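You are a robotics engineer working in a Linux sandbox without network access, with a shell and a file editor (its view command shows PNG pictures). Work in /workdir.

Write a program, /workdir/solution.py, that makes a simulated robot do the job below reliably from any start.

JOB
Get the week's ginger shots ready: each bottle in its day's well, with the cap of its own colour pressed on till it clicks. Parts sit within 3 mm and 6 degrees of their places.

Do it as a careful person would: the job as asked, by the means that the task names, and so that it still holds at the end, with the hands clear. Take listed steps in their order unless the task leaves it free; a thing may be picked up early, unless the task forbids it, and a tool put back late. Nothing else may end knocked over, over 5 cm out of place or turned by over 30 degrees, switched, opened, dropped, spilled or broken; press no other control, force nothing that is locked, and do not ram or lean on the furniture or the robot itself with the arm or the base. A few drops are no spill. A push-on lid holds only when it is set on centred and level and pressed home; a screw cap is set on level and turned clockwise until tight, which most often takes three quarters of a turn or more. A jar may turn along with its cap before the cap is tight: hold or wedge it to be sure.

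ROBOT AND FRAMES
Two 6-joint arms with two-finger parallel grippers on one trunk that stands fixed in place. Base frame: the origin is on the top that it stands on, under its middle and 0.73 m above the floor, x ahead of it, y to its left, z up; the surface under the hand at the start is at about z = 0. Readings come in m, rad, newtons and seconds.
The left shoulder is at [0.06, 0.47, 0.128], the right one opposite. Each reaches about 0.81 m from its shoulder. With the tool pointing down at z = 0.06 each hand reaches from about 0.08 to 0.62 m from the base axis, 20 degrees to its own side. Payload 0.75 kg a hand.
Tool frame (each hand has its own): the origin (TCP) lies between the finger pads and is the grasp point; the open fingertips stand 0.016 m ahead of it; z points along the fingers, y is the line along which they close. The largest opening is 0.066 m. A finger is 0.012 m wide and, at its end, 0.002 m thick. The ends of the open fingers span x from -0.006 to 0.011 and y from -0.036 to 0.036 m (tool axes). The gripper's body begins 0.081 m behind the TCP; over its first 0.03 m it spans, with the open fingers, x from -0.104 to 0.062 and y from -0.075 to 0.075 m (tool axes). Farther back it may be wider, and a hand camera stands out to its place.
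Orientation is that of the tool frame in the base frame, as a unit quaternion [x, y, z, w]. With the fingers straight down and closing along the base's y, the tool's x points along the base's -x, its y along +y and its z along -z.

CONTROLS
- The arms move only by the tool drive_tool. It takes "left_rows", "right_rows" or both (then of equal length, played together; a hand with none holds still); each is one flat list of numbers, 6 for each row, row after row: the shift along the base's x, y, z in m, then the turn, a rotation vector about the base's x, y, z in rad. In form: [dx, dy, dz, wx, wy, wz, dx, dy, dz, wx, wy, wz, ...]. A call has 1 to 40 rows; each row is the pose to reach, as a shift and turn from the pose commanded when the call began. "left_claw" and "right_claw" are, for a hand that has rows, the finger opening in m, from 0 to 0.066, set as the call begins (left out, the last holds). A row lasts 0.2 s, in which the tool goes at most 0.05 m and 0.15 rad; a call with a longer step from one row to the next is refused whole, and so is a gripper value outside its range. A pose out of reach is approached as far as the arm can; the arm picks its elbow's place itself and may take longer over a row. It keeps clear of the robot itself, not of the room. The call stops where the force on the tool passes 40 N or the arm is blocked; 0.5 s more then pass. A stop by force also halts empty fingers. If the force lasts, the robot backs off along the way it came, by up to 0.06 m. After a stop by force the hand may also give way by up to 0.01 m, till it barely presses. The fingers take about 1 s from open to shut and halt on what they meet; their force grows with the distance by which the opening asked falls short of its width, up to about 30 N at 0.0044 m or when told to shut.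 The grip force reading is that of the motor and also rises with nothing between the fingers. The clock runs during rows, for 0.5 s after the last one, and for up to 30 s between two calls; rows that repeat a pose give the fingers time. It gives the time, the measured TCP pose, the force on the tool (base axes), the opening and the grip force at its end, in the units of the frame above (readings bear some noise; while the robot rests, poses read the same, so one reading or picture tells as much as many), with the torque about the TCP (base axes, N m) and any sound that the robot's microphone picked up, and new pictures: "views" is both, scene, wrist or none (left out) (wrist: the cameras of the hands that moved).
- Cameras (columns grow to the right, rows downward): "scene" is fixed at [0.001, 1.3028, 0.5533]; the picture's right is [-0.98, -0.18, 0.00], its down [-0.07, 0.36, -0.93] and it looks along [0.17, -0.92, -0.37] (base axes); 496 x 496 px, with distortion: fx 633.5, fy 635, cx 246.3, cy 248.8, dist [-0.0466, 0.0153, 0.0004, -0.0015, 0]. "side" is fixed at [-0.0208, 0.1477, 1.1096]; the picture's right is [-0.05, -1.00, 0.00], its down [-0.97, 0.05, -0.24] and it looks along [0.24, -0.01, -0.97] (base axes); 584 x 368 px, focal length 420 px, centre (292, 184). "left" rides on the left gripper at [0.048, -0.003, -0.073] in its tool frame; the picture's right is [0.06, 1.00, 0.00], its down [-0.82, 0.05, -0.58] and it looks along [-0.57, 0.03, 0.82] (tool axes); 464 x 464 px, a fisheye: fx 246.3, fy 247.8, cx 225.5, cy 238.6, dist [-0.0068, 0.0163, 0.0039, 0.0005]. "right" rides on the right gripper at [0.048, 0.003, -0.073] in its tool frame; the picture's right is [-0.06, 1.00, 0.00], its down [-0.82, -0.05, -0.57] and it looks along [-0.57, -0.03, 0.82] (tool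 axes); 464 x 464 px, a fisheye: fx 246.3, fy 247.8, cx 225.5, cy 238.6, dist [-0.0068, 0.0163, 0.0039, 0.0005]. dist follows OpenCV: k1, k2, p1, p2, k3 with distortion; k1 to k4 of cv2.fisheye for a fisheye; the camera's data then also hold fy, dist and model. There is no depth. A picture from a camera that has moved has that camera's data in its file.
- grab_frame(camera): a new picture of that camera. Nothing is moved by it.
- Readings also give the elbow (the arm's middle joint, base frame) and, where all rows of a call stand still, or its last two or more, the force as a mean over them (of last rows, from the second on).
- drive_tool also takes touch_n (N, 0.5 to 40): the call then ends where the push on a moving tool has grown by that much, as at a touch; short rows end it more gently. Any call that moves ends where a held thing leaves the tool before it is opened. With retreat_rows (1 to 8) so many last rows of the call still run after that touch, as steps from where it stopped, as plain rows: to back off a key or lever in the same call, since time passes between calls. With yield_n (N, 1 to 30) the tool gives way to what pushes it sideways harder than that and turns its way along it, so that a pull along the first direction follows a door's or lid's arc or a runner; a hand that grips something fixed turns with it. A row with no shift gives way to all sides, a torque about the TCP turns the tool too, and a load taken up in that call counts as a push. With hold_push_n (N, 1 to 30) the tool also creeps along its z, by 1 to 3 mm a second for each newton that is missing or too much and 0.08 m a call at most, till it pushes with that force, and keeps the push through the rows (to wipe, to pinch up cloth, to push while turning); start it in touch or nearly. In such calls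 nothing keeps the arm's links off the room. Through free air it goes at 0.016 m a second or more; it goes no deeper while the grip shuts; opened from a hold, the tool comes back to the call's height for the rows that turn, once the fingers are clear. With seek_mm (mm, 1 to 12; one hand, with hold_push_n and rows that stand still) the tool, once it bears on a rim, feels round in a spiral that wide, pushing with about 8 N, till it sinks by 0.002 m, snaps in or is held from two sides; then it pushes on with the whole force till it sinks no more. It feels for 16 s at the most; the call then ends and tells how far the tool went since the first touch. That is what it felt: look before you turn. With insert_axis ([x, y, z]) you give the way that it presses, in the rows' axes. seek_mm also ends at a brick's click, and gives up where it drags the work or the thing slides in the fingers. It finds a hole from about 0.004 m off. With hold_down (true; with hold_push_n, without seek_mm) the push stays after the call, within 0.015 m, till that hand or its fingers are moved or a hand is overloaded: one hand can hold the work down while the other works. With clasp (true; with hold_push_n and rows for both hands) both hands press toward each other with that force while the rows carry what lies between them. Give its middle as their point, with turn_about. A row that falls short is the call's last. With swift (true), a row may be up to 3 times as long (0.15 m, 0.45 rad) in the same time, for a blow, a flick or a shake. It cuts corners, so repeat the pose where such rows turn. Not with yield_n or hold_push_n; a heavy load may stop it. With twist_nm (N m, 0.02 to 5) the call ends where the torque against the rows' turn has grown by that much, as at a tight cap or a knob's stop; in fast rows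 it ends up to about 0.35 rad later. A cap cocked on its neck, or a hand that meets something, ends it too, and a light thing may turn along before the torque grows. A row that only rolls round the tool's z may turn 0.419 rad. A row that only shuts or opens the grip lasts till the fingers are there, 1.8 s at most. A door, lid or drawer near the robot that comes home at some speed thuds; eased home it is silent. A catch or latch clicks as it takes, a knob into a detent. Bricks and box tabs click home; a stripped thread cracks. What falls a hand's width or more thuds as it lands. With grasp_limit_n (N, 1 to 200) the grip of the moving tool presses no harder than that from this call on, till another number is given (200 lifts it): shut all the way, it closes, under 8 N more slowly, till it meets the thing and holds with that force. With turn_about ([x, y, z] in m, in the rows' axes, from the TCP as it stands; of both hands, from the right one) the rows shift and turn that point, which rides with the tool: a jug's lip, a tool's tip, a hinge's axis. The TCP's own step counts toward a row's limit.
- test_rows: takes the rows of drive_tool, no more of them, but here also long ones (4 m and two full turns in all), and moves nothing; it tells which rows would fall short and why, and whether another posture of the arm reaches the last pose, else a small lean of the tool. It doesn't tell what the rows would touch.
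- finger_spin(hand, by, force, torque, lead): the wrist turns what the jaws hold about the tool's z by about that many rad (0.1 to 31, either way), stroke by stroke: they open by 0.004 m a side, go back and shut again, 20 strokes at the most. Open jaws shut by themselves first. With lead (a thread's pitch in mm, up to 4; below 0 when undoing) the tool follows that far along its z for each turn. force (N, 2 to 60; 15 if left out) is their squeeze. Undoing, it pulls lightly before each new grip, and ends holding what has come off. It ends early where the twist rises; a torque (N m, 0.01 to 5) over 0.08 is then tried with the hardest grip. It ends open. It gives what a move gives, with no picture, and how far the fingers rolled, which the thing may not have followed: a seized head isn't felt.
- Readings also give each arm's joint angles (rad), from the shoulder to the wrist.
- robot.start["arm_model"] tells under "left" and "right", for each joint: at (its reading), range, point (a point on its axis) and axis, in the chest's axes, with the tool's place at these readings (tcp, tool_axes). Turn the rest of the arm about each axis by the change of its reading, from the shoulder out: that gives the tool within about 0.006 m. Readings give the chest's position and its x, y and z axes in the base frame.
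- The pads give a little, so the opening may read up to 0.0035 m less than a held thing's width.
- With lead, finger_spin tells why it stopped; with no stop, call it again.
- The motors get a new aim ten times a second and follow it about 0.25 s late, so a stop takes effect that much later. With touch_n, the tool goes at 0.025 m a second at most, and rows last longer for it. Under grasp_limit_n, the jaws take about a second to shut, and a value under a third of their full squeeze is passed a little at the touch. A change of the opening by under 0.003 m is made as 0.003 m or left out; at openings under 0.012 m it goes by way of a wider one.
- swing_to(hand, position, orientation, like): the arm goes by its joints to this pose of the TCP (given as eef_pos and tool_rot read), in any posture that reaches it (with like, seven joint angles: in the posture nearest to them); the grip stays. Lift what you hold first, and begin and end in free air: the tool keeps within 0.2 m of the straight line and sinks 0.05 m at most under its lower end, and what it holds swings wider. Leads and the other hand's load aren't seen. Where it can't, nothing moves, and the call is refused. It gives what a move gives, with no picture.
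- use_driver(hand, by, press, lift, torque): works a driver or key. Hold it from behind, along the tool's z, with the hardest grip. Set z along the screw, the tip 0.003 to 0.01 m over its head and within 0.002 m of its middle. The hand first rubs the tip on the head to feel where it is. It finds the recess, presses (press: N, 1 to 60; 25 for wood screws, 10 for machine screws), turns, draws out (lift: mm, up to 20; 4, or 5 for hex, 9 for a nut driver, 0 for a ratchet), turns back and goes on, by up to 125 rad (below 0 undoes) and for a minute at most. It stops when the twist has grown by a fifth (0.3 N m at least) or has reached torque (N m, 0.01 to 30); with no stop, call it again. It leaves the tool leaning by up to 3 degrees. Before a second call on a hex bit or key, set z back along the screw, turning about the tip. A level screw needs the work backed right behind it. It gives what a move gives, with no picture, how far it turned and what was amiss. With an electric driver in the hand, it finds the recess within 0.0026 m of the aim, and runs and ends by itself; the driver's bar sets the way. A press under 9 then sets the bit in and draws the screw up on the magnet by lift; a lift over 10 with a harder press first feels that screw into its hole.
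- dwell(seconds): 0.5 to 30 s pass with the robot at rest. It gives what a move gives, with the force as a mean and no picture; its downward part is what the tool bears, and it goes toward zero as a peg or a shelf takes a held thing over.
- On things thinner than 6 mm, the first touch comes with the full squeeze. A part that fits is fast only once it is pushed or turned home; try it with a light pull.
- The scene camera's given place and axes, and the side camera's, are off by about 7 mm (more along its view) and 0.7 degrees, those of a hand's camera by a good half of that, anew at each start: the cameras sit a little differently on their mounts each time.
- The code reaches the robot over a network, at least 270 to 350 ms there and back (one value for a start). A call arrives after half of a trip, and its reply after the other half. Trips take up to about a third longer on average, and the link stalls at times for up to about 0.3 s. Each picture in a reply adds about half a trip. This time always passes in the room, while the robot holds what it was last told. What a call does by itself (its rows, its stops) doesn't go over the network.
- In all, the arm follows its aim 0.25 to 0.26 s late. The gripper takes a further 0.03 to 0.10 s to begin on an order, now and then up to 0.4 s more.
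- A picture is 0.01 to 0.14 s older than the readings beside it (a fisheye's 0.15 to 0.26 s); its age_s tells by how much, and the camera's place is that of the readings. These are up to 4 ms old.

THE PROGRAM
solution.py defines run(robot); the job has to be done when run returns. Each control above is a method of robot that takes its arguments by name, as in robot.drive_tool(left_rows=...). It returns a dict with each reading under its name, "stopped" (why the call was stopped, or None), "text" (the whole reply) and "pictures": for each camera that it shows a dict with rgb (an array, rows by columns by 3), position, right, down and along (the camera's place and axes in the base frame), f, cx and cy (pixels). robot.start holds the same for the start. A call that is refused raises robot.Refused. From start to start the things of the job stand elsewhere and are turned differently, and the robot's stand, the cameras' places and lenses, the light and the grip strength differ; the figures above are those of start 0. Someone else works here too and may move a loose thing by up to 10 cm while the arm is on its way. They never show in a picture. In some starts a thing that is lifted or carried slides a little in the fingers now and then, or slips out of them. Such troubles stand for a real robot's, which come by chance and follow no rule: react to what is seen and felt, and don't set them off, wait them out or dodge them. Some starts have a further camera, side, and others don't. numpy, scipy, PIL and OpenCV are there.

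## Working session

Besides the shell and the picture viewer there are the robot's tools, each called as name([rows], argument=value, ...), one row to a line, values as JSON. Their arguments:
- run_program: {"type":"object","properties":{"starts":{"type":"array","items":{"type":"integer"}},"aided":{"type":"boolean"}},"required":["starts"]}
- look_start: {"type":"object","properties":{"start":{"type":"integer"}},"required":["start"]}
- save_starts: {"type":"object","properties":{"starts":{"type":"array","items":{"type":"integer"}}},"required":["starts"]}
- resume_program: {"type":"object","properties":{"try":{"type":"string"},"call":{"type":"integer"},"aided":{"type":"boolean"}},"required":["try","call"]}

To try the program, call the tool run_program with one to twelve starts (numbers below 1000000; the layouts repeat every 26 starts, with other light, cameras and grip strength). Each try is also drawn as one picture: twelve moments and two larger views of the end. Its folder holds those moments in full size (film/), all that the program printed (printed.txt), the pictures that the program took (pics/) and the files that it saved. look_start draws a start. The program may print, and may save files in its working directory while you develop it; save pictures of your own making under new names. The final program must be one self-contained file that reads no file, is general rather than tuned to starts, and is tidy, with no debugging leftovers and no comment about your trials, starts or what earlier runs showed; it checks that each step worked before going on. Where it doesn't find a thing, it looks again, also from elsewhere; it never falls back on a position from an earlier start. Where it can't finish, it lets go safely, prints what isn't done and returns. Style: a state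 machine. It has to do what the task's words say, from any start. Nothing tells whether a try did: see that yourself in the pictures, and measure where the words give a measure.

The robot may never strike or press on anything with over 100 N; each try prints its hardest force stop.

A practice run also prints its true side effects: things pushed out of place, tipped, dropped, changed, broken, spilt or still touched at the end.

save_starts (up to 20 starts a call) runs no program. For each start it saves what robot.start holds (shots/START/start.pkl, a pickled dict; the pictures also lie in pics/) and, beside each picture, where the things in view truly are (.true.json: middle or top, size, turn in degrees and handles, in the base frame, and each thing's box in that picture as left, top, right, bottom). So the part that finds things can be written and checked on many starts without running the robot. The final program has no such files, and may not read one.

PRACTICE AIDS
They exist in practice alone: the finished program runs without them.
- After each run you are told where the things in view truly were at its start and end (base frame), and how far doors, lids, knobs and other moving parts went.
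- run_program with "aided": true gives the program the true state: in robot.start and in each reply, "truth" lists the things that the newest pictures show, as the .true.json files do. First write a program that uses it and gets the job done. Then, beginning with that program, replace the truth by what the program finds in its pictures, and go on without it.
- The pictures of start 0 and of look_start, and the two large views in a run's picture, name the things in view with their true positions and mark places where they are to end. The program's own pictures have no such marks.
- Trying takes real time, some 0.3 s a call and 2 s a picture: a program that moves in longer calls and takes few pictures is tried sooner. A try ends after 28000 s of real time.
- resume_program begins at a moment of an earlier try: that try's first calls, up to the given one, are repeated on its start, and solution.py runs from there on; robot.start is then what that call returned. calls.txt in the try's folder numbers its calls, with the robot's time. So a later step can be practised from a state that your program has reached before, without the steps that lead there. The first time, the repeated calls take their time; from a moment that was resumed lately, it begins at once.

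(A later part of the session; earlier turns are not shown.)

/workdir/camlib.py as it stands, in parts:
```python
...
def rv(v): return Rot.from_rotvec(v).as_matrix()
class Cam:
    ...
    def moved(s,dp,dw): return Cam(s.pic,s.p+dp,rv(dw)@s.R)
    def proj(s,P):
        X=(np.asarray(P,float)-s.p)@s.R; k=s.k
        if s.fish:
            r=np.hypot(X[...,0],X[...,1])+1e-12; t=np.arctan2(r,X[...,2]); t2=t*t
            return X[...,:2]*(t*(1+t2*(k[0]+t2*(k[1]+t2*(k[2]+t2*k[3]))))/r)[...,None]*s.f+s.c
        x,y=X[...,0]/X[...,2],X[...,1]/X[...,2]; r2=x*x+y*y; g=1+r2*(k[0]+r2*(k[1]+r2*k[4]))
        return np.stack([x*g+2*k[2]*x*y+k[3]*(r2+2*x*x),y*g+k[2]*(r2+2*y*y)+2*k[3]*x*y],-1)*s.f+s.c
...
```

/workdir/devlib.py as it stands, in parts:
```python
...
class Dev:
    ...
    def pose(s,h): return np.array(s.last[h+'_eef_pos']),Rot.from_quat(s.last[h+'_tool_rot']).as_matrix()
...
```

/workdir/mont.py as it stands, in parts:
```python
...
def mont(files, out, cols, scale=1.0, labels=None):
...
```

run_program(starts=[0,2,12,20], aided=true)

```text
start 0: the program ran to its end; ended at 157 s after 53 calls; force stops 0; side effects: none; picture: runs/004_start0/film.png
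truly, at the start (base frame, m): marble shot stand middle [0.293, 0.055, 0.018], turned 102.0 degrees; red shot bottle middle [0.347, 0.518, 0.041], turned -88.0 degrees; orange shot bottle middle [0.232, 0.323, 0.041], turned -119.0 degrees; white shot bottle middle [0.383, 0.467, 0.041], turned -93.0 degrees; green shot bottle middle [0.05, 0.104, 0.041], turned 137.0 degrees; blue shot bottle middle [0.162, 0.122, 0.041], turned -106.0 degrees; purple shot bottle middle [0.381, 0.302, 0.041], turned 93.0 degrees; black shot bottle middle [0.479, 0.351, 0.041], turned -94.0 degrees; red bottle cap middle [0.477, -0.279, 0.009], turned 66.0 degrees; orange bottle cap middle [0.131, -0.039, 0.009], turned -95.0 degrees; white bottle cap middle [0.061, -0.076, 0.009], turned -147.0 degrees; green bottle cap middle [0.135, -0.109, 0.009], turned -166.0 degrees; blue bottle cap middle [0.255, -0.377, 0.009], turned -96.0 degrees; purple bottle cap middle [0.303, -0.283, 0.009], turned 38.0 degrees; black bottle cap middle [0.266, -0.219, 0.009], turned -1.0 degrees; leaflet middle [0.577, -0.003, 0.133], turned -99.0 degrees
truly, at the end (base frame, m): marble shot stand middle [0.293, 0.055, 0.018], turned 102.0 degrees; red shot bottle middle [0.347, 0.518, 0.041], turned -88.0 degrees; orange shot bottle middle [0.232, 0.323, 0.041], turned -119.0 degrees; white shot bottle middle [0.383, 0.467, 0.041], turned -93.0 degrees; green shot bottle middle [0.05, 0.104, 0.041], turned 137.0 degrees; blue shot bottle middle [0.162, 0.122, 0.041], turned -106.0 degrees; purple shot bottle middle [0.381, 0.302, 0.041], turned 93.0 degrees; black shot bottle middle [0.479, 0.351, 0.041], turned -94.0 degrees; red bottle cap middle [0.477, -0.279, 0.009], turned 66.0 degrees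; orange bottle cap middle [0.131, -0.039, 0.009], turned -95.0 degrees; white bottle cap middle [0.061, -0.076, 0.009], turned -147.0 degrees; green bottle cap middle [0.135, -0.109, 0.009], turned -166.0 degrees; blue bottle cap middle [0.255, -0.377, 0.009], turned -96.0 degrees; purple bottle cap middle [0.303, -0.283, 0.009], turned 38.0 degrees; black bottle cap middle [0.266, -0.219, 0.009], turned -1.0 degrees; lid middle [0.64, -0.48, 0.107], turned -78.0 degrees
0.0 None ["right joints allow a turn about the tool's z of: [1.396, -4.538]"]
cal right t 116.2 cmd [ 0.2417 -0.2096  0.2232] err [-1.9 -0.5  3. ] [ 0.56  0.5  -0.04] F [1.7, 4.8, 1.6] op 0.0659 0.1 None ["right joints allow a turn about the tool's z of: [2.269, -3.84]"]
cal right t 119.0 cmd [ 0.2572 -0.0846  0.2215] err [ 0.4 -5.1  2.3] [-0.17  1.38 -1.04] F [-3.3, -7.0, -4.8] op 0.0659 0.0 None ["right joints allow a turn about the tool's z of: [3.142, -2.967]"]
cal right t 121.0 cmd [ 0.2372 -0.0442  0.207 ] err [-1.3 -3.6  2.3] [0.22 1.01 0.08] F [-3.3, -9.8, -4.2] op 0.0659 0.1 None ["right joints allow a turn about the tool's z of: [2.618, -3.316]"]
cal right t 123.7 cmd [ 0.2992 -0.0077  0.1975] err [-3.9 -2.5  2.1] [-0.98  2.23 -0.06] F [-5.4, -11.0, -4.4] op 0.0659 0.0 None ["right joints allow a turn about the tool's z of: [3.491, -2.443]"]
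cal right t 125.8 cmd [0.2236 0.0156 0.1902] err [ 0.6 -3.5  0.9] [-0.19  1.58  0.21] F [-1.5, -6.6, -2.3] op 0.0659 0.0 None ["right joints allow a turn about the tool's z of: [2.967, -3.142]"]
cal right t 128.0 cmd [ 0.2945 -0.0504  0.1682] err [-1.8  1.2 -7.6] [-0.25  1.26  0.24] F [6.0, 10.9, 1.5] op 0.0659 0.0 None ["right joints allow a turn about the tool's z of: [2.443, -3.491]"]
cal right t 132.4 cmd [ 0.2461 -0.192   0.2198] err [-2.7  0.2  3.4] [-2.13  1.81 -0.11] F [3.1, 6.8, 1.9] op 0.0659 0.0 None ["right joints allow a turn about the tool's z of: [4.538, -1.396]"]
cal right t 136.6 cmd [ 0.2911 -0.0783  0.2321] err [-0.8 -4.1  1.3] [ 0.    1.17 -0.04] F [-5.1, -8.5, -4.3] op 0.0659 0.0 None ["right joints allow a turn about the tool's z of: [2.618, -3.316]"]
cal right t 139.2 cmd [0.2238 0.0024 0.1535] err [-0.5 -4.4  6.4] [ 0.22  1.5  -0.53] F [0.1, -0.6, 3.4] op 0.0659 0.1 None ["right joints allow a turn about the tool's z of: [3.142, -2.793]"]
cal right t 142.0 cmd [ 0.2664 -0.0298  0.2384] err [-3.7 -1.3  2. ] [-2.01  1.81 -0.35] F [-5.2, -10.2, -4.7] op 0.0659 0.0 None ["right joints allow a turn about the tool's z of: [4.363, -1.571]"]
cal right t 143.9 cmd [ 0.2867 -0.1294  0.2575] err [ 0.2  3.1 -2.6] [-1.77  2.56  0.66] F [4.8, 6.6, 4.0] op 0.0659 0.1 None ["right joints allow a turn about the tool's z of: [4.189, -1.745]"]
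[0.2868, -0.1266, 0.2549]
[0.2867, -0.1268, 0.2549]
[0.2865, -0.1269, 0.2549]
park right t 157.2 cmd [ 0.25 -0.42  0.3 ] err [-0.2  0.1  8.8] [1.38 0.11 0.46] F [3.4, 1.3, 3.5] op 0.0659 0.1 None ["right joints allow a turn about the tool's z of: [2.793, -3.142]"]

start 2: the program ran to its end; ended at 172 s after 53 calls; force stops 0; side effects: none; picture: runs/004_start2/film.png
truly, at the start (base frame, m): marble shot stand middle [0.269, 0.058, 0.018], turned -89.0 degrees; red shot bottle middle [0.048, 0.336, 0.041], turned -18.0 degrees; orange shot bottle middle [0.405, 0.506, 0.041], turned -57.0 degrees; white shot bottle middle [0.147, 0.336, 0.041], turned 59.0 degrees; green shot bottle middle [0.306, 0.375, 0.041], turned -87.0 degrees; blue shot bottle middle [0.347, 0.278, 0.041], turned 95.0 degrees; purple shot bottle middle [0.37, -0.018, 0.041], turned -117.0 degrees; black shot bottle middle [0.096, 0.066, 0.041], turned -144.0 degrees; red bottle cap middle [0.22, -0.478, 0.009], turned 21.0 degrees; orange bottle cap middle [0.366, -0.209, 0.009], turned -9.0 degrees; white bottle cap middle [0.17, -0.039, 0.009], turned 146.0 degrees; green bottle cap middle [0.475, -0.36, 0.009], turned 150.0 degrees; blue bottle cap middle [0.131, -0.249, 0.009], turned 157.0 degrees; purple bottle cap middle [0.172, -0.135, 0.009], turned -104.0 degrees; black bottle cap middle [0.343, -0.327, 0.009], turned 161.0 degrees; leaflet middle [0.576, -0.025, 0.133], turned -95.0 degrees
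truly, at the end (base frame, m): marble shot stand middle [0.269, 0.058, 0.018], turned -89.0 degrees; red shot bottle middle [0.048, 0.336, 0.041], turned -18.0 degrees; orange shot bottle middle [0.405, 0.506, 0.041], turned -57.0 degrees; white shot bottle middle [0.147, 0.336, 0.041], turned 59.0 degrees; green shot bottle middle [0.306, 0.375, 0.041], turned -87.0 degrees; blue shot bottle middle [0.347, 0.278, 0.041], turned 95.0 degrees; purple shot bottle middle [0.37, -0.018, 0.041], turned -117.0 degrees; black shot bottle middle [0.096, 0.066, 0.041], turned -144.0 degrees; red bottle cap middle [0.22, -0.478, 0.009], turned 21.0 degrees; orange bottle cap middle [0.366, -0.209, 0.009], turned -9.0 degrees; white bottle cap middle [0.17, -0.039, 0.009], turned 146.0 degrees; green bottle cap middle [0.475, -0.36, 0.009], turned 150.0 degrees; blue bottle cap middle [0.131, -0.249, 0.009], turned 157.0 degrees; purple bottle cap middle [0.172, -0.135, 0.009], turned -104.0 degrees; black bottle cap middle [0.343, -0.327, 0.009], turned 161.0 degrees
, 3.5] op 0.066 0.1 None ["right joints allow a turn about the tool's z of: [1.92, -4.014]"]
cal right t 126.4 cmd [ 0.2377 -0.0397  0.1859] err [1.9 0.8 2.5] [-1.24  1.33 -0.54] F [-0.3, -0.9, 1.9] op 0.066 0.1 None ["right joints allow a turn about the tool's z of: [4.538, -1.396]"]
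cal right t 131.8 cmd [ 0.3021 -0.0632  0.1865] err [-2.1  2.4 -7.7] [-0.62  0.43  0.49] F [2.8, 5.2, 0.7] op 0.066 0.0 None ["right joints allow a turn about the tool's z of: [2.094, -4.014]"]
cal right t 133.6 cmd [ 0.2459 -0.1238  0.179 ] err [ 3.2 -0.7 -2.7] [-0.14  0.63 -0.46] F [4.4, 7.0, 2.1] op 0.066 0.1 None ["right joints allow a turn about the tool's z of: [2.269, -3.665]"]
cal right t 138.3 cmd [ 0.2335 -0.0025  0.1819] err [ 1.6 -3.4 -0.9] [-2.01  1.58 -0.53] F [-4.3, -11.3, -4.4] op 0.066 0.0 None ["right joints allow a turn about the tool's z of: [4.538, -1.396]"]
cal right t 142.1 cmd [ 0.1795 -0.0802  0.2344] err [ 3.7  2.4 -4.3] [-0.15  1.09  0.24] F [3.0, 8.5, 2.2] op 0.066 0.2 None ["right joints allow a turn about the tool's z of: [2.793, -3.142]"]
cal right t 143.9 cmd [0.2108 0.0152 0.1801] err [-2.9 -1.3 -3.2] [-0.52  1.14 -0.1 ] F [-4.1, -10.7, -3.7] op 0.066 0.1 None ["right joints allow a turn about the tool's z of: [3.142, -2.793]"]
cal right t 146.1 cmd [ 0.2032 -0.1733  0.2131] err [-2.8  3.3  2.1] [0.16 0.5  0.67] F [2.7, 6.4, 1.7] op 0.066 0.1 None ["right joints allow a turn about the tool's z of: [2.618, -3.316]"]
cal right t 148.9 cmd [ 0.3089 -0.1736  0.195 ] err [-4.8 -2.3  0.2] [-0.58 -0.09  0.59] F [-3.4, -4.7, -2.3] op 0.066 0.0 None ["right joints allow a turn about the tool's z of: [1.92, -4.014]"]
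cal right t 153.1 cmd [ 0.2943 -0.1142  0.2328] err [ 0.9 -2.1 -1. ] [-0.45  1.63 -0.85] F [-4.5, -7.5, -3.8] op 0.066 0.1 None ["right joints allow a turn about the tool's z of: [3.665, -2.269]"]
cal right t 156.2 cmd [ 0.2108 -0.0065  0.2559] err [ 2.4  0.2 -1.9] [-0.19  0.32  0.1 ] F [-1.8, -8.6, -4.9] op 0.066 0.0 None ["right joints allow a turn about the tool's z of: [2.269, -3.665]"]
cal right t 159.4 cmd [ 0.1933 -0.0647  0.2608] err [-0.2  4.7 -5.3] [-1.28  1.55 -0.14] F [3.3, 9.7, 4.4] op 0.066 0.1 None ["right joints allow a turn about the tool's z of: [3.491, -2.443]"]
[0.1932, -0.0604, 0.2556]
[0.1933, -0.0607, 0.2556]
[0.1933, -0.0609, 0.2557]
park right t 171.8 cmd [ 0.25 -0.42  0.3 ] err [2.2 1.9 3.9] [ 0.57 -0.34  0.46] F [2.7, 1.8, 2.2] op 0.066 0.0 None ["right joints allow a turn about the tool's z of: [2.793, -3.316]"]

start 12: the program ran to its end; ended at 174 s after 53 calls; force stops 0; side effects: none; picture: runs/004_start12/film.png
truly, at the start (base frame, m): marble shot stand middle [0.265, 0.044, 0.018], turned -88.0 degrees; red shot bottle middle [0.102, 0.222, 0.041], turned -153.0 degrees; orange shot bottle middle [0.386, 0.245, 0.041], turned -179.0 degrees; white shot bottle middle [0.362, 0.139, 0.041], turned 45.0 degrees; green shot bottle middle [0.429, 0.337, 0.041], turned 8.0 degrees; blue shot bottle middle [0.424, -0.013, 0.041], turned -66.0 degrees; purple shot bottle middle [0.197, 0.287, 0.041], turned -5.0 degrees; black shot bottle middle [0.281, 0.476, 0.041], turned 59.0 degrees; red bottle cap middle [0.46, -0.192, 0.009], turned -17.0 degrees; orange bottle cap middle [0.368, -0.053, 0.009], turned -54.0 degrees; white bottle cap middle [0.373, -0.112, 0.009], turned 62.0 degrees; green bottle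 cap middle [0.22, -0.436, 0.009], turned 40.0 degrees; blue bottle cap middle [0.383, -0.32, 0.009], turned 172.0 degrees; purple bottle cap middle [0.262, -0.252, 0.009], turned 107.0 degrees; black bottle cap middle [0.102, -0.172, 0.009], turned -175.0 degrees; leaflet middle [0.597, 0.171, 0.133], turned -85.0 degrees
truly, at the end (base frame, m): marble shot stand middle [0.265, 0.044, 0.018], turned -88.0 degrees; red shot bottle middle [0.102, 0.222, 0.041], turned -153.0 degrees; orange shot bottle middle [0.386, 0.245, 0.041], turned -179.0 degrees; white shot bottle middle [0.362, 0.139, 0.041], turned 45.0 degrees; green shot bottle middle [0.429, 0.337, 0.041], turned 8.0 degrees; blue shot bottle middle [0.424, -0.013, 0.041], turned -66.0 degrees; purple shot bottle middle [0.197, 0.287, 0.041], turned -5.0 degrees; black shot bottle middle [0.281, 0.476, 0.041], turned 59.0 degrees; red bottle cap middle [0.46, -0.192, 0.009], turned -17.0 degrees; orange bottle cap middle [0.368, -0.053, 0.009], turned -54.0 degrees; white bottle cap middle [0.373, -0.112, 0.009], turned 62.0 degrees; green bottle cap middle [0.22, -0.436, 0.009], turned 40.0 degrees; blue bottle cap middle [0.383, -0.32, 0.009], turned 172.0 degrees; purple bottle cap middle [0.262, -0.252, 0.009], turned 107.0 degrees; black bottle cap middle [0.102, -0.172, 0.009], turned -175.0 degrees; lid middle [0.64, -0.48, 0.107], turned -78.0 degrees
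659 0.0 None ["right joints allow a turn about the tool's z of: [1.92, -4.014]"]
cal right t 127.0 cmd [ 0.234  -0.0537  0.1859] err [ 2.2 -0.8  6.8] [-1.03  1.17 -0.74] F [1.2, 1.1, 1.9] op 0.0659 0.1 None ["right joints allow a turn about the tool's z of: [4.538, -1.396]"]
cal right t 132.4 cmd [ 0.3012 -0.0771  0.1865] err [-2.5  0.  -4.6] [-0.73  0.31  0.24] F [0.7, 1.7, -2.1] op 0.0659 0.0 None ["right joints allow a turn about the tool's z of: [2.094, -4.014]"]
cal right t 134.2 cmd [ 0.2441 -0.1378  0.179 ] err [ 1.7 -3.  -1.4] [ 0.1   0.46 -0.53] F [2.0, 4.0, 1.3] op 0.0659 0.0 None ["right joints allow a turn about the tool's z of: [2.269, -3.665]"]
cal right t 139.2 cmd [ 0.2298 -0.0165  0.1819] err [ 2.3 -3.4  0.6] [-2.14  1.49 -0.58] F [-2.2, -5.1, -1.6] op 0.0659 0.1 None ["right joints allow a turn about the tool's z of: [4.538, -1.396]"]
cal right t 143.0 cmd [ 0.1781 -0.0941  0.2344] err [ 1.8  2.1 -0.3] [-0.35  0.97  0.22] F [3.1, 8.1, 3.0] op 0.0659 0.1 None ["right joints allow a turn about the tool's z of: [2.793, -3.142]"]
cal right t 144.8 cmd [0.2069 0.0012 0.1801] err [-1.6 -1.7 -0.6] [-0.66  1.31  0.11] F [-4.3, -10.1, -3.8] op 0.0659 0.0 None ["right joints allow a turn about the tool's z of: [3.142, -2.793]"]
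cal right t 147.0 cmd [ 0.2017 -0.1872  0.2131] err [-2.3  2.   1.3] [0.27 0.8  0.67] F [1.7, 6.3, 2.2] op 0.0659 0.0 None ["right joints allow a turn about the tool's z of: [2.618, -3.316]"]
cal right t 149.8 cmd [ 0.3078 -0.1875  0.195 ] err [-4.3 -2.3  2.3] [-0.25 -0.03  0.68] F [-3.8, -5.3, -2.0] op 0.0659 0.0 None ["right joints allow a turn about the tool's z of: [1.92, -4.014]"]
cal right t 154.0 cmd [ 0.2935 -0.1281  0.2328] err [-0.2 -2.7  1.6] [-0.52  1.89 -0.61] F [-4.8, -6.8, -4.6] op 0.0659 0.1 None ["right joints allow a turn about the tool's z of: [3.665, -2.269]"]
cal right t 156.4 cmd [ 0.3113 -0.0321  0.2215] err [ 1.1 -2.3  0.4] [-1.4   1.89 -0.6 ] F [-7.0, -12.8, -5.5] op 0.0659 0.1 None ["right joints allow a turn about the tool's z of: [4.189, -1.745]"]
cal right t 162.0 cmd [ 0.2375 -0.1702  0.1993] err [1.3 0.3 3.4] [-0.57 -0.33  0.05] F [4.2, 5.5, 1.4] op 0.0659 0.1 None ["right joints allow a turn about the tool's z of: [1.396, -4.538]"]
[0.2385, -0.1702, 0.2026]
[0.238, -0.1703, 0.2024]
[0.2377, -0.1704, 0.2024]
park right t 173.5 cmd [ 0.25 -0.42  0.3 ] err [0.4 0.5 0.9] [ 0.69  0.8  -0.34] F [-1.3, 1.3, -4.1] op 0.0659 0.1 None ["right joints allow a turn about the tool's z of: [2.793, -3.316]"]

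start 20: the program ran to its end; ended at 170 s after 53 calls; force stops 0; side effects: none; picture: runs/004_start20/film.png
truly, at the start (base frame, m): marble shot stand middle [0.203, 0.053, 0.018], turned -92.0 degrees; red shot bottle middle [0.292, 0.546, 0.041], turned 157.0 degrees; orange shot bottle middle [0.13, 0.329, 0.041], turned 106.0 degrees; white shot bottle middle [0.398, 0.181, 0.041], turned -128.0 degrees; green shot bottle middle [0.281, 0.304, 0.041], turned -15.0 degrees; blue shot bottle middle [0.322, 0.365, 0.041], turned -173.0 degrees; purple shot bottle middle [0.249, 0.437, 0.041], turned 82.0 degrees; black shot bottle middle [0.364, 0.436, 0.041], turned 85.0 degrees; red bottle cap middle [0.254, -0.427, 0.009], turned 156.0 degrees; orange bottle cap middle [0.365, -0.24, 0.009], turned 127.0 degrees; white bottle cap middle [0.249, -0.32, 0.009], turned 60.0 degrees; green bottle cap middle [0.35, 0.081, 0.009], turned 170.0 degrees; blue bottle cap middle [0.201, -0.42, 0.009], turned -122.0 degrees; purple bottle cap middle [0.428, -0.207, 0.009], turned -29.0 degrees; black bottle cap middle [0.115, -0.193, 0.009], turned -63.0 degrees; leaflet middle [0.586, 0.062, 0.133], turned -90.0 degrees
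truly, at the end (base frame, m): marble shot stand middle [0.203, 0.053, 0.018], turned -92.0 degrees; red shot bottle middle [0.292, 0.546, 0.041], turned 157.0 degrees; orange shot bottle middle [0.13, 0.329, 0.041], turned 106.0 degrees; white shot bottle middle [0.398, 0.181, 0.041], turned -128.0 degrees; green shot bottle middle [0.281, 0.304, 0.041], turned -15.0 degrees; blue shot bottle middle [0.322, 0.365, 0.041], turned -173.0 degrees; purple shot bottle middle [0.249, 0.437, 0.041], turned 82.0 degrees; black shot bottle middle [0.364, 0.436, 0.041], turned 85.0 degrees; red bottle cap middle [0.254, -0.427, 0.009], turned 156.0 degrees; orange bottle cap middle [0.365, -0.24, 0.009], turned 127.0 degrees; white bottle cap middle [0.249, -0.32, 0.009], turned 60.0 degrees; green bottle cap middle [0.35, 0.081, 0.009], turned 170.0 degrees; blue bottle cap middle [0.201, -0.42, 0.009], turned -122.0 degrees; purple bottle cap middle [0.428, -0.207, 0.009], turned -29.0 degrees; black bottle cap middle [0.115, -0.193, 0.009], turned -63.0 degrees; lid middle [0.64, -0.48, 0.107], turned -78.0 degrees
 ["right joints allow a turn about the tool's z of: [3.665, -2.269]"]
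cal right t 126.6 cmd [ 0.2513 -0.1188  0.1446] err [-2.2  0.4 -1.7] [-0.37  0.04  0.56] F [3.7, 7.2, 1.4] op 0.0661 0.1 None ["right joints allow a turn about the tool's z of: [1.92, -4.014]"]
cal right t 129.6 cmd [ 0.2467 -0.1212  0.252 ] err [ 0.5 -0.2 -8.4] [-0.93  1.76 -0.57] F [-0.6, -0.2, -3.8] op 0.0661 0.1 None ["right joints allow a turn about the tool's z of: [2.967, -2.967]"]
cal right t 131.7 cmd [ 0.2353 -0.0557  0.1771] err [ 0.2 -4.5 -2.4] [-0.52  1.51 -0.43] F [-3.8, -8.8, -3.8] op 0.0661 0.1 None ["right joints allow a turn about the tool's z of: [3.316, -2.618]"]
cal right t 133.8 cmd [0.1989 0.0378 0.1866] err [ 1.1 -1.3 -2.9] [-0.25  1.1   0.31] F [-3.2, -12.1, -5.5] op 0.0661 0.0 None ["right joints allow a turn about the tool's z of: [2.793, -3.142]"]
cal right t 136.1 cmd [0.2522 0.021  0.1762] err [-2.2 -1.  -1.9] [-0.08  0.04  0.56] F [-5.4, -14.2, -4.8] op 0.0661 0.0 None ["right joints allow a turn about the tool's z of: [2.269, -3.665]"]
cal right t 139.6 cmd [ 0.2384 -0.0598  0.1999] err [-0.8  3.5 -4.7] [-1.17  2.07 -0.25] F [4.5, 10.3, 3.0] op 0.0661 0.0 None ["right joints allow a turn about the tool's z of: [3.665, -2.269]"]
cal right t 141.6 cmd [ 0.2124 -0.1174  0.158 ] err [-0.8  1.1 -1.2] [-1.37  1.75 -0.2 ] F [2.4, 7.8, 1.4] op 0.0661 0.0 None ["right joints allow a turn about the tool's z of: [4.014, -1.92]"]
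cal right t 143.9 cmd [ 0.1944 -0.0853  0.2106] err [-0.2 -2.2 -0.4] [-0.47  1.64  0.27] F [-2.7, -7.0, -3.4] op 0.0661 0.0 None ["right joints allow a turn about the tool's z of: [3.316, -2.618]"]
cal right t 145.6 cmd [ 0.2396 -0.0881  0.2663] err [-3.6  0.4  1.4] [-0.37  2.   -0.24] F [-4.4, -7.7, -5.4] op 0.0661 0.2 None ["right joints allow a turn about the tool's z of: [3.491, -2.443]"]
cal right t 150.2 cmd [ 0.2538 -0.0479  0.1481] err [ 0.3 -1.2  4.7] [ 0.16 -0.79  0.22] F [1.3, 1.2, 2.9] op 0.0661 0.1 None ["right joints allow a turn about the tool's z of: [1.396, -4.538]"]
cal right t 156.1 cmd [ 0.2417 -0.0082  0.2386] err [ 1.9 -0.6 -1.3] [-1.81  1.91 -0.64] F [-3.6, -11.5, -6.1] op 0.0661 0.0 None ["right joints allow a turn about the tool's z of: [4.363, -1.571]"]
[0.2435, -0.0086, 0.2374]
[0.2434, -0.0083, 0.2375]
[0.2433, -0.0081, 0.2376]
park right t 169.9 cmd [ 0.25 -0.42  0.3 ] err [-0.3  3.   4.7] [ 1.03 -0.46  0.46] F [3.5, 1.1, 3.4] op 0.0661 0.1 None ["right joints allow a turn about the tool's z of: [2.793, -3.316]"]
```

```bash
cd /workdir; cat > standfit.py <<'E'
from camlib import *
from scipy.ndimage import map_coordinates
G=dict(pitch=.0475,wr=.018,wv=.0115,lv=-.027,lw=.020,lh=.0095,z=.036)
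def model(G):
    P=[];N=[];K=[];D=[]
    for d in range(7):
        u=(d-3)*G['pitch']
        for a in np.arange(20)*np.pi/10:
            n=np.array([np.cos(a),np.sin(a)]); P.append(np.array([u,G['wv']])+G['wr']*n); N.append(n); K.append(0); D.append(d)
        if d!=2:
            for s in(-1,1):
                for t in np.linspace(-.8,.8,6): P.append([u+t*G['lw'],G['lv']+s*G['lh']]); N.append([0,s]); K.append(1); D.append(d)
                for t in (-.5,0,.5): P.append([u+s*G['lw'],G['lv']+t*G['lh']]); N.append([s,0]); K.append(1); D.append(d)
    for s in(-1,1):
        for t in np.linspace(-.165,.165,24): P.append([t,s*.043]); N.append([0,-s]); K.append(2); D.append(-1)
        for t in np.linspace(-.035,.035,8): P.append([s*.175,t]); N.append([-s,0]); K.append(2); D.append(-1)
    P=np.c_[np.array(P),np.full(len(P),G['z'])]; N=np.c_[np.array(N),np.zeros(len(P))]
    return P,N,np.array(K),np.array(D)
def place(P,pose,vec=False):
    Q=P@rv([0,0,pose[2]]).T
    return Q if vec else Q+[pose[0],pose[1],0]
def samp(img,uv): 
    uv=uv.astype(np.float32); return cv2.remap(img,uv[...,0],uv[...,1],cv2.INTER_LINEAR)
def finger_mask(cam):
    g=cv2.GaussianBlur(cam.rgb.max(2),(0,0),1)
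    m=(g<55).astype(np.uint8)
    m=cv2.morphologyEx(m,cv2.MORPH_OPEN,np.ones((3,3)))
    n,l=cv2.connectedComponents(m)
    keep=np.unique(np.r_[l[300:,0],l[300:,-1],l[-1],l[0,0],l[0,-1]]); keep=keep[keep>0]
    return cv2.dilate(np.isin(l,keep).astype(np.uint8),np.ones((7,7)))
def edges(cam,img,mask,P,N,reach):
    uv=cam.proj(P); T=np.cross([0,0,1],N)
    t=cam.proj(P+1e-4*T)-uv; n=np.c_[t[:,1],-t[:,0]]; n/=np.linalg.norm(n,axis=1)[:,None]
    n*=np.sign(((cam.proj(P+1e-4*N)-uv)*n).sum(1))[:,None]
    s=np.arange(-reach-1,reach+1.01,.5)
    pr=samp(img,uv[:,None]+s[None,:,None]*n[:,None])
    g=pr[:,4:]-pr[:,:-4]; s=s[2:-2]
    k=np.argmax(g*(1-.4*(s/reach)**2),1); i=np.arange(len(P)); k=np.clip(k,1,len(s)-2)
    for _ in range(2): k=np.clip(k+(g[i,k+1]>g[i,k])-1*(g[i,k-1]>g[i,k]),1,len(s)-2)
    a,b,c=g[i,k-1],g[i,k],g[i,k+1]
    off=s[k]+.25*(a-c)/np.minimum(a-2*b+c,-1e-6)
    q=uv+off[:,None]*n
    vis=(samp(mask.astype(np.float32),uv[:,None])[:,0]==0)&(uv>4).all(1)&(uv<459).all(1)
    ok=vis&(b>=a)&(b>=c)&(b>8)
    return q,n,ok,vis
def coarse(cam,pose,mask):
    res=.002
    U,V=np.meshgrid(np.arange(-.24,.24,res),np.arange(-.1,.1,res))
    u,v=np.meshgrid(np.arange(-.18,.18,res),np.arange(-.048,.048,res))
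    t=np.zeros(u.shape+(3,),np.float32)+[.85,.72,.55]; t[(abs(u)<.175)&(abs(v)<.043)]=.85
    cols=[(.85,.1,.1),(.95,.45,.05),(.9,.9,.9),(.15,.55,.15),(.15,.35,.75),(.45,.15,.65),(.15,.15,.15)]
    for d in range(7):
        c=(d-3)*G['pitch']; t[np.hypot(u-c,v-G['wv'])<G['wr']]=.3; t[(abs(u-c)<G['lw'])&(abs(v-G['lv'])<G['lh'])]=cols[d]
    t=t.astype(np.float32); t-=t.mean((0,1))
    best=None
    for da in np.radians(np.arange(-8,8.1,1.5)):
        P=place(np.dstack([U,V,0*U+G['z']]),(pose[0],pose[1],pose[2]+da)); uv=cam.proj(P)
        w=samp(cam.rgb,uv).astype(np.float32); m=(samp(1-mask,uv)>0)
        w-=w[m].mean(0); w[~m]=0
        r=cv2.matchTemplate(w,t,cv2.TM_CCORR); _,mx,_,l=cv2.minMaxLoc(r)
        if best is None or mx>best[0]: best=(mx,da,place(np.array([-.06+l[0]*res,-.052+l[1]*res,0]),(pose[0],pose[1],pose[2]+da)))
    _,da,c=best
    R=rv([0,0,-da]); return Cam(cam.pic,R@(cam.p-c)+[pose[0],pose[1],0],R@cam.R)
def fit(cam,pose,G=G):
    mask=finger_mask(cam); img=cv2.GaussianBlur(cam.rgb.min(2).astype(np.float32),(0,0),.7)
    cam=coarse(cam,pose,mask)
    P,N,K,D=model(G); P=place(P,pose); N=place(N,pose,True)
    for reach in(5,4,3,2,2):
        q,n,ok,vis=edges(cam,img,mask,P,N,reach)
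        ok&=(K!=2)|(((cam.p-P)*N).sum(1)>0.002)
        for it in range(4):
            f=lambda c:((c.proj(P)-q)*n).sum(1)
            r=f(cam); J=np.stack([(f(cam.moved(e[:3],e[3:]))-r)/1e-5 for e in np.eye(6)*1e-5],1)
            w=ok/(1+(r/(reach*.25))**2)**2
            H=J.T@(J*w[:,None]); x=-np.linalg.solve(H+np.diag([1e3]*3+[30]*3),J.T@(w*r)); cam=cam.moved(x[:3],x[3:])
    r=f(cam); ok&=abs(r)<1
    return cam,dict(q=q,n=n,ok=ok,r=r,K=K,H=H,vis=vis)
E
cat > cal1.py <<'E'
import pickle,glob; from standfit import *; from mont import mont
out=[];ims=[]
for f in sorted(glob.glob('runs/004_*/log.pkl')):
    L=pickle.load(open(f,'rb')); m=[t for t in L[0]['r']['truth'] if 'stand' in t['name']][0]; pose=(*m['centre'][:2],np.radians(m['yaw']))
    for e in L:
        if e['tag']!='cal': continue
        for h,p in e['r']['pictures'].items():
            c0=Cam(p); c,i=fit(c0,pose)
            rd={k:v for k,v in e['r'].items() if k not in('pictures','truth')}
            out.append(dict(run=f,h=h,pic={k:(v if k!='rgb' else None) for k,v in p.items()},p=c.p,R=c.R,pose=pose,r=rd,info=i,am=L[0]['r']['arm_model'][h],cmd=e['cmd'][h]))
            if len(out)%15==0:
                im=cv2.resize(p['rgb'][...,::-1],None,fx=2,fy=2)
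                for q in i['q'][i['ok']]: cv2.circle(im,tuple((q*2+.5).round().astype(int)),1,(0,255,0),-1)
                ims.append(im[:600]); print(h,i['ok'].sum(),i['vis'].sum(),i['r'][i['ok']].std().round(2),((c.p-c0.p)*1e3).round(1),np.degrees(Rot.from_matrix(c.R@c0.R.T).as_rotvec()).round(1))
pickle.dump(out,open('cal.pkl','wb')); mont(ims[:6],'v/a.png',2,.9)
print(np.percentile([o['info']['ok'].sum() for o in out],[0,5,25,50]))
E
time python3 cal1.py
```

```text
left 175 181 0.37 [ 7.8 -3.1  2.8] [-0.4  3.1 -3.1]
right 228 267 0.39 [5.3 4.1 5.5] [0.6 1.  1.2]
left 178 198 0.48 [16.1  2.  -8.7] [-0.   4.1 -2. ]
left 124 163 0.3 [-13.8  -2.7 -18.6] [ 0.9 -4.5 -1.8]
right 229 289 0.42 [-14.1   5.2  -8.2] [ 1.9  0.2 -3.7]
left 235 260 0.43 [-8.  -4.5 -1. ] [-1.3 -1.6 -2.4]
left 259 305 0.4 [-1.6 -8.1  3.4] [-0.4 -0.2 -2.6]
right 276 312 0.4 [-13.5   4.2  -4.1] [0.3 1.  4.3]
left 174 197 0.42 [ 5.6 -6.6 -5.1] [-0.7  0.2 -0.6]
left 289 312 0.41 [-4.6 -8.5 -4.1] [-0.3 -2.3 -0.6]
right 288 299 0.39 [1.5 1.1 1.3] [ 0.5 -1.7 -1.9]
[ 56.   108.75 172.   228.5 ]
real	0m14.029s
user	0m14.015s
sys	0m0.291s
```

View /workdir/v/a.png

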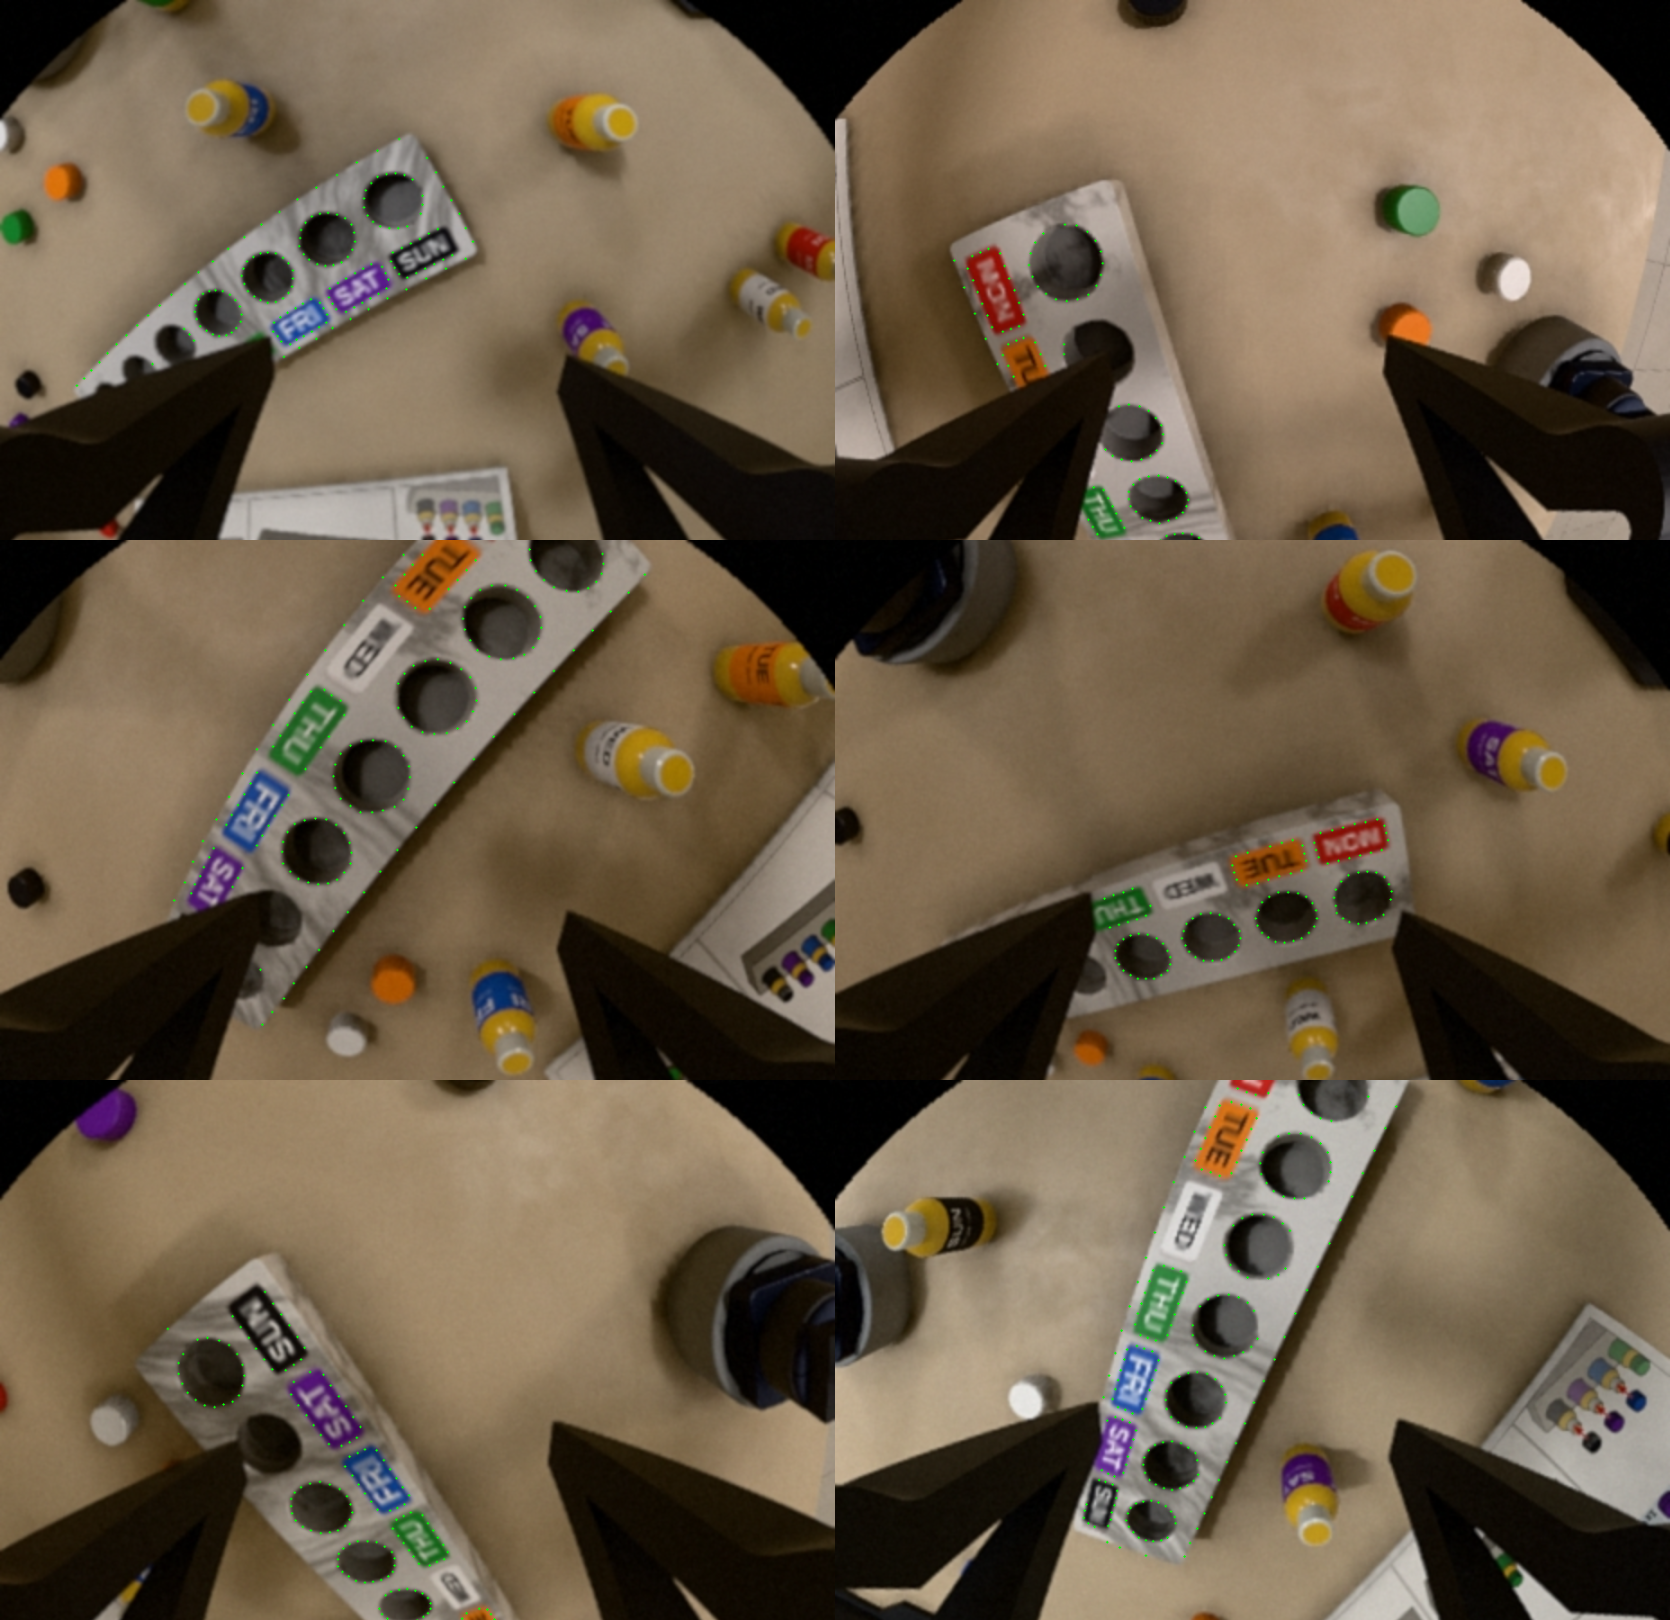

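```bash
cd /workdir; cat > cal2.py <<'E'
import pickle; from standfit import *; import standfit
np.set_printoptions(precision=4,suppress=True,linewidth=150)
O=pickle.load(open('cal.pkl','rb'))
keys=['pitch','wr','wv','lv','lw','lh']
A=0;b=0
P0,N0,K,D=model(G)
dP=[(model({**G,k:G[k]+1e-5})[0]-P0) for k in keys]
dP.append(np.where((K==1)[:,None],[0,0,1e-5],0))
for o in O:
    i=o['info']; c=Cam(o['pic'],o['p'],o['R']); ok=i['ok']
    if ok.sum()<150: continue
    f=lambda c,P:((c.proj(place(P,o['pose']))-i['q'])*i['n']).sum(1)[ok]
    r=f(c,P0); J=np.stack([(f(c.moved(e[:3],e[3:]),P0)-r)/1e-5 for e in np.eye(6)*1e-5],1)
    Jg=np.stack([(f(c,P0+d)-r)/1e-5 for d in dP]+[(K[ok]==k)*1. for k in range(3)],1)
    Q=np.linalg.qr(J)[0]; Jg=Jg-Q@(Q.T@Jg); r=r-Q@(Q.T@r)
    A=A+Jg.T@Jg;b=b+Jg.T@r
x=-np.linalg.solve(A,b); sd=np.sqrt(np.diag(np.linalg.inv(A)))*.3
for k,v,s in zip(keys+['lz','b0','b1','b2'],x,sd): print(k,round(G.get(k,0)+v,5),round(s,5))
E
python3 cal2.py
```

```text
pitch 0.04789 1e-05
wr 0.01849 1e-05
wv 0.01094 1e-05
lv -0.02696 1e-05
lw 0.02028 1e-05
lh 0.00973 1e-05
lz 0.00095 2e-05
b0 -0.47785 0.00896
b1 0.00955 0.0106
b2 -0.13123 0.00923
```

```bash
cd /workdir; sed -i 's/^G=dict.*/G=dict(pitch=.048,wr=.018,wv=.011,lv=-.027,lw=.0202,lh=.0097,z=.036)/' standfit.py; python3 cal1.py | tail -4; python3 cal2.py
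cat > cal3.py <<'E'
import pickle,sys; from standfit import *; from kin import fk
from scipy.optimize import least_squares
np.set_printoptions(precision=2,suppress=True,linewidth=170)
O=[o for o in pickle.load(open('cal.pkl','rb')) if o['info']['ok'].sum()>130]
J6=[0,1,3,4,5,6]
def grav(p,pts,axs):
    m=[(1,(pts[1]+pts[3])/2,.8),(3,(pts[3]+pts[5])/2,.9),(6,(pts[5]+p)/2,.9)]
    return np.array([sum(np.cross(c-pts[j],[0,0,-9.81*w])@axs[j] for k,c,w in m if k>=j) for j in J6])
for o in O:
    h=o['h']; q=np.array(o['r'][h+'_joint angles']); o['fk']=fk(o['am'],q); c0=Cam(o['pic']); o['c0']=c0
    p,R,pts,axs=o['fk']
    o['e']=np.r_[o['p']-c0.p,Rot.from_matrix(o['R']@c0.R.T).as_rotvec()]
    o['J']=np.array([np.r_[np.cross(axs[j],c0.p-pts[j]),axs[j]] for j in J6]).T
    Z=np.zeros((3,3)); o['Jm']=np.block([[R,Z],[Z,R]])
    s=np.r_[o['pose'][:2],0]
    o['Js']=np.array([[1,0,0,0,0,0],[0,1,0,0,0,0],np.r_[np.cross([0,0,1],c0.p-s),0,0,1]]).T
    o['g']=grav(p,pts,axs)
    C=np.linalg.inv(o['info']['H'])*.35**2*4+np.diag([.0004]*3+[.002]*3)**2
    o['W']=np.linalg.cholesky(np.linalg.inv(C)).T
runs=sorted({o['run'] for o in O})
for useg in (0,1):
  for run in runs:
    oo=[o for o in O if o['run']==run]; A=[];b=[];A0=[]
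    for o in oo:
        a=np.zeros((6,3+36)); a[:,:3]=o['Js']; k=3+18*(o['h']=='right')
        a[:,k:k+6]=o['J']; a[:,k+6:k+12]=o['Jm']; a[:,k+12:k+18]=o['J']*o['g']*useg
        A.append(o['W']@a); b.append(o['W']@o['e']); A0.append(a)
    sd=np.r_[.0004,.0004,.005,([.03]*6+[.003]*3+[.005]*3+[.02]*6)*2]
    A=np.vstack(A);b=np.concatenate(b); w=np.ones(len(b))
    for _ in range(5):
        x=np.linalg.solve(A.T@(A*w[:,None])+np.diag(sd**-2),A.T@(w*b)); r=(b-A@x).reshape(-1,6); w=np.repeat(1/(1+(r**2).sum(1)/20),6)
    print(run,useg,len(oo),'chi',np.median((r**2).sum(1)).round(1))
    for k,h in((3,'left'),(21,'right')):
        E=np.array([o['e']-a@x for o,a in zip(oo,A0) if o['h']==h])*np.r_[[1e3]*3,[57.3]*3]
        print('  ',h,'off',np.degrees(x[k:k+6]),'mount',x[k+6:k+9]*1e3,np.degrees(x[k+9:k+12]),'sag',np.degrees(x[k+12:k+18]),'res',np.median(abs(E),0)*1.48)
    if useg and run==runs[0]:
        for o,a in list(zip(oo,A0))[:10]: print(np.degrees(np.linalg.solve(o['J'].T@o['W'].T@o['W']@o['J']+np.eye(6)*100,o['J'].T@o['W'].T@o['W']@(o['e']-a@x))),o['g'])
E
python3 cal3.py
```

```text
left 189 196 0.31 [ 0.4 -5.1 -3.9] [-0.9 -1.2 -0.6]
left 304 312 0.28 [-5.1 -6.1 -4. ] [-0.7 -2.4 -0.5]
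right 296 299 0.27 [-6.3 -1.   2.6] [ 0.7 -3.2 -2. ]
[ 60.   112.25 187.5  244.  ]
pitch 0.04807 1e-05
wr 0.01851 1e-05
wv 0.01086 1e-05
lv -0.02703 1e-05
lw 0.02042 1e-05
lh 0.00978 1e-05
lz 0.00102 2e-05
b0 -0.46194 0.00849
b1 -0.01523 0.01001
b2 -0.22562 0.00746
runs/004_start0/log.pkl 0 37 chi 5.5
   left off [-0.37 -0.24  0.26  1.62 -0.42 -3.48] mount [-0.77 -2.7   0.93] [-0.15  0.26  0.12] sag [0. 0. 0. 0. 0. 0.] res [3.3  1.43 1.28 0.31 1.05 0.11]
   right off [-0.16  0.3  -0.57  0.45  0.12 -1.34] mount [ 1.34 -1.87 -5.71] [-0.39 -0.27 -0.02] sag [0. 0. 0. 0. 0. 0.] res [4.67 0.64 1.23 0.14 1.15 0.15]
runs/004_start12/log.pkl 0 43 chi 7.4
   left off [ 0.18 -0.05 -0.48 -0.53  0.79 -1.45] mount [-0.02 -0.66  9.09] [-0.   -0.04  0.05] sag [0. 0. 0. 0. 0. 0.] res [3.79 0.85 1.15 0.16 1.03 0.11]
   right off [-0.61 -0.95  0.16  2.82 -0.29  2.03] mount [-2.04  3.09  9.54] [ 0.2  -0.29  0.03] sag [0. 0. 0. 0. 0. 0.] res [2.22 1.24 1.26 0.22 0.66 0.29]
runs/004_start2/log.pkl 0 42 chi 6.0
   left off [ 0.09 -0.55  0.06  0.68 -0.37 -2.54] mount [-3.68 -0.34  2.74] [ 0.1  -0.21  0.08] sag [0. 0. 0. 0. 0. 0.] res [4.12 0.99 1.05 0.16 0.95 0.14]
   right off [-1.   -0.82  0.67  3.28 -0.18 -3.85] mount [-5.09  6.34  0.95] [-0.18  0.43 -0.16] sag [0. 0. 0. 0. 0. 0.] res [4.9  0.76 1.32 0.1  1.12 0.15]
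runs/004_start20/log.pkl 0 40 chi 8.7
   left off [ 0.98 -0.23  0.08 -1.47 -1.13  0.63] mount [-2.74  2.07  5.1 ] [ 0.3  -0.08 -0.03] sag [0. 0. 0. 0. 0. 0.] res [4.88 0.7  0.72 0.13 1.28 0.15]
   right off [ 1.18  0.11 -0.47 -2.03 -0.75  2.57] mount [ 7.53 -2.38  0.03] [-0.03 -0.51  0.1 ] sag [0. 0. 0. 0. 0. 0.] res [4.77 0.78 1.06 0.17 1.41 0.13]
runs/004_start0/log.pkl 1 37 chi 5.2
   left off [-0.4  -0.58  0.92  1.61 -0.36 -3.48] mount [-0.99 -2.65  1.66] [-0.14  0.31  0.12] sag [ 0.    0.03 -0.15  0.27  0.63  0.  ] res [3.21 1.16 1.08 0.24 1.05 0.11]
   right off [-0.23  1.2  -0.43  0.57  0.29 -1.43] mount [ 1.78 -1.73 -6.16] [-0.34 -0.34 -0.03] sag [ 0.   -0.08 -0.13  0.25  0.11  0.  ] res [4.   0.71 1.12 0.11 0.95 0.15]
[-0.47  0.51 -1.02  0.25  1.   -0.51] [ 0.    2.32  3.96  0.02 -0.01 -0.  ]
[-0.55  0.02 -0.27  0.73  0.36 -0.75] [ 0.    5.86  3.98 -0.02  0.03  0.  ]
[-0.38 -0.3   0.32  0.72 -0.19 -0.34] [ 0.    8.15  3.96 -0.02 -0.01  0.  ]
[-0.58  0.05 -0.23  0.83  0.19 -0.14] [ 0.    8.66  3.7  -0.09 -0.04 -0.  ]
[-0.89  0.41 -0.29  0.77  0.11 -0.9 ] [ 0.    4.56  4.01  0.04  0.04 -0.  ]
[ 0.31 -0.28  0.38 -0.44 -0.23  0.3 ] [ 0.    6.98  3.93 -0.04  0.02  0.  ]
[-1.24  0.49 -1.16  1.15  1.02 -1.34] [ 0.    4.32  3.96  0.04  0.   -0.  ]
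[-1.51  0.32 -0.58  1.3   0.36 -1.43] [ 0.    5.51  3.94  0.04 -0.02  0.  ]
[-0.67  0.31 -0.11  0.85  0.52 -1.14] [ 0.    6.38  3.86 -0.04 -0.01 -0.  ]
[-0.81  0.45 -1.05  1.27  1.02 -0.64] [ 0.    7.4   4.01 -0.06  0.05  0.  ]
runs/004_start12/log.pkl 1 43 chi 6.3
   left off [ 0.21 -0.02 -0.38 -0.54  0.93 -1.45] mount [-0.09 -0.69  9.76] [-0.01 -0.05  0.05] sag [ 0.   -0.   -0.07  1.    0.5  -0.  ] res [3.77 0.76 1.08 0.13 1.09 0.1 ]
   right off [-0.61 -1.5   0.38  2.85 -0.23  2.06] mount [-2.44  3.47 10.3 ] [ 0.31 -0.23  0.02] sag [ 0.    0.06 -0.04  0.93  0.28  0.  ] res [2.73 1.48 1.11 0.18 0.72 0.29]
runs/004_start2/log.pkl 1 42 chi 4.8
   left off [ 0.15 -1.13  0.76  0.64 -0.25 -2.52] mount [-4.11 -0.64  4.46] [ 0.04 -0.12  0.08] sag [ 0.    0.05 -0.18  1.04  0.78  0.  ] res [4.25 0.71 1.02 0.18 0.97 0.14]
   right off [-0.91 -1.42  1.43  3.25 -0.2  -3.72] mount [-5.64  6.58  1.5 ] [-0.11  0.52 -0.16] sag [ 0.    0.06 -0.17  1.38  0.54  0.  ] res [4.31 0.72 1.14 0.09 1.04 0.15]
runs/004_start20/log.pkl 1 40 chi 7.7
   left off [ 1.03 -0.72 -0.19 -1.52 -0.96  0.64] mount [-3.16  1.84  6.78] [ 0.24  0.01 -0.03] sag [0.   0.05 0.05 1.08 0.04 0.  ] res [4.53 0.84 0.74 0.13 1.16 0.13]
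   right off [ 1.26 -0.3  -0.23 -2.08 -0.77  2.68] mount [ 7.12 -2.36  0.43] [-0.03 -0.44  0.1 ] sag [ 0.    0.04 -0.04  0.12  0.16 -0.  ] res [4.91 0.64 0.94 0.19 1.29 0.13]
```

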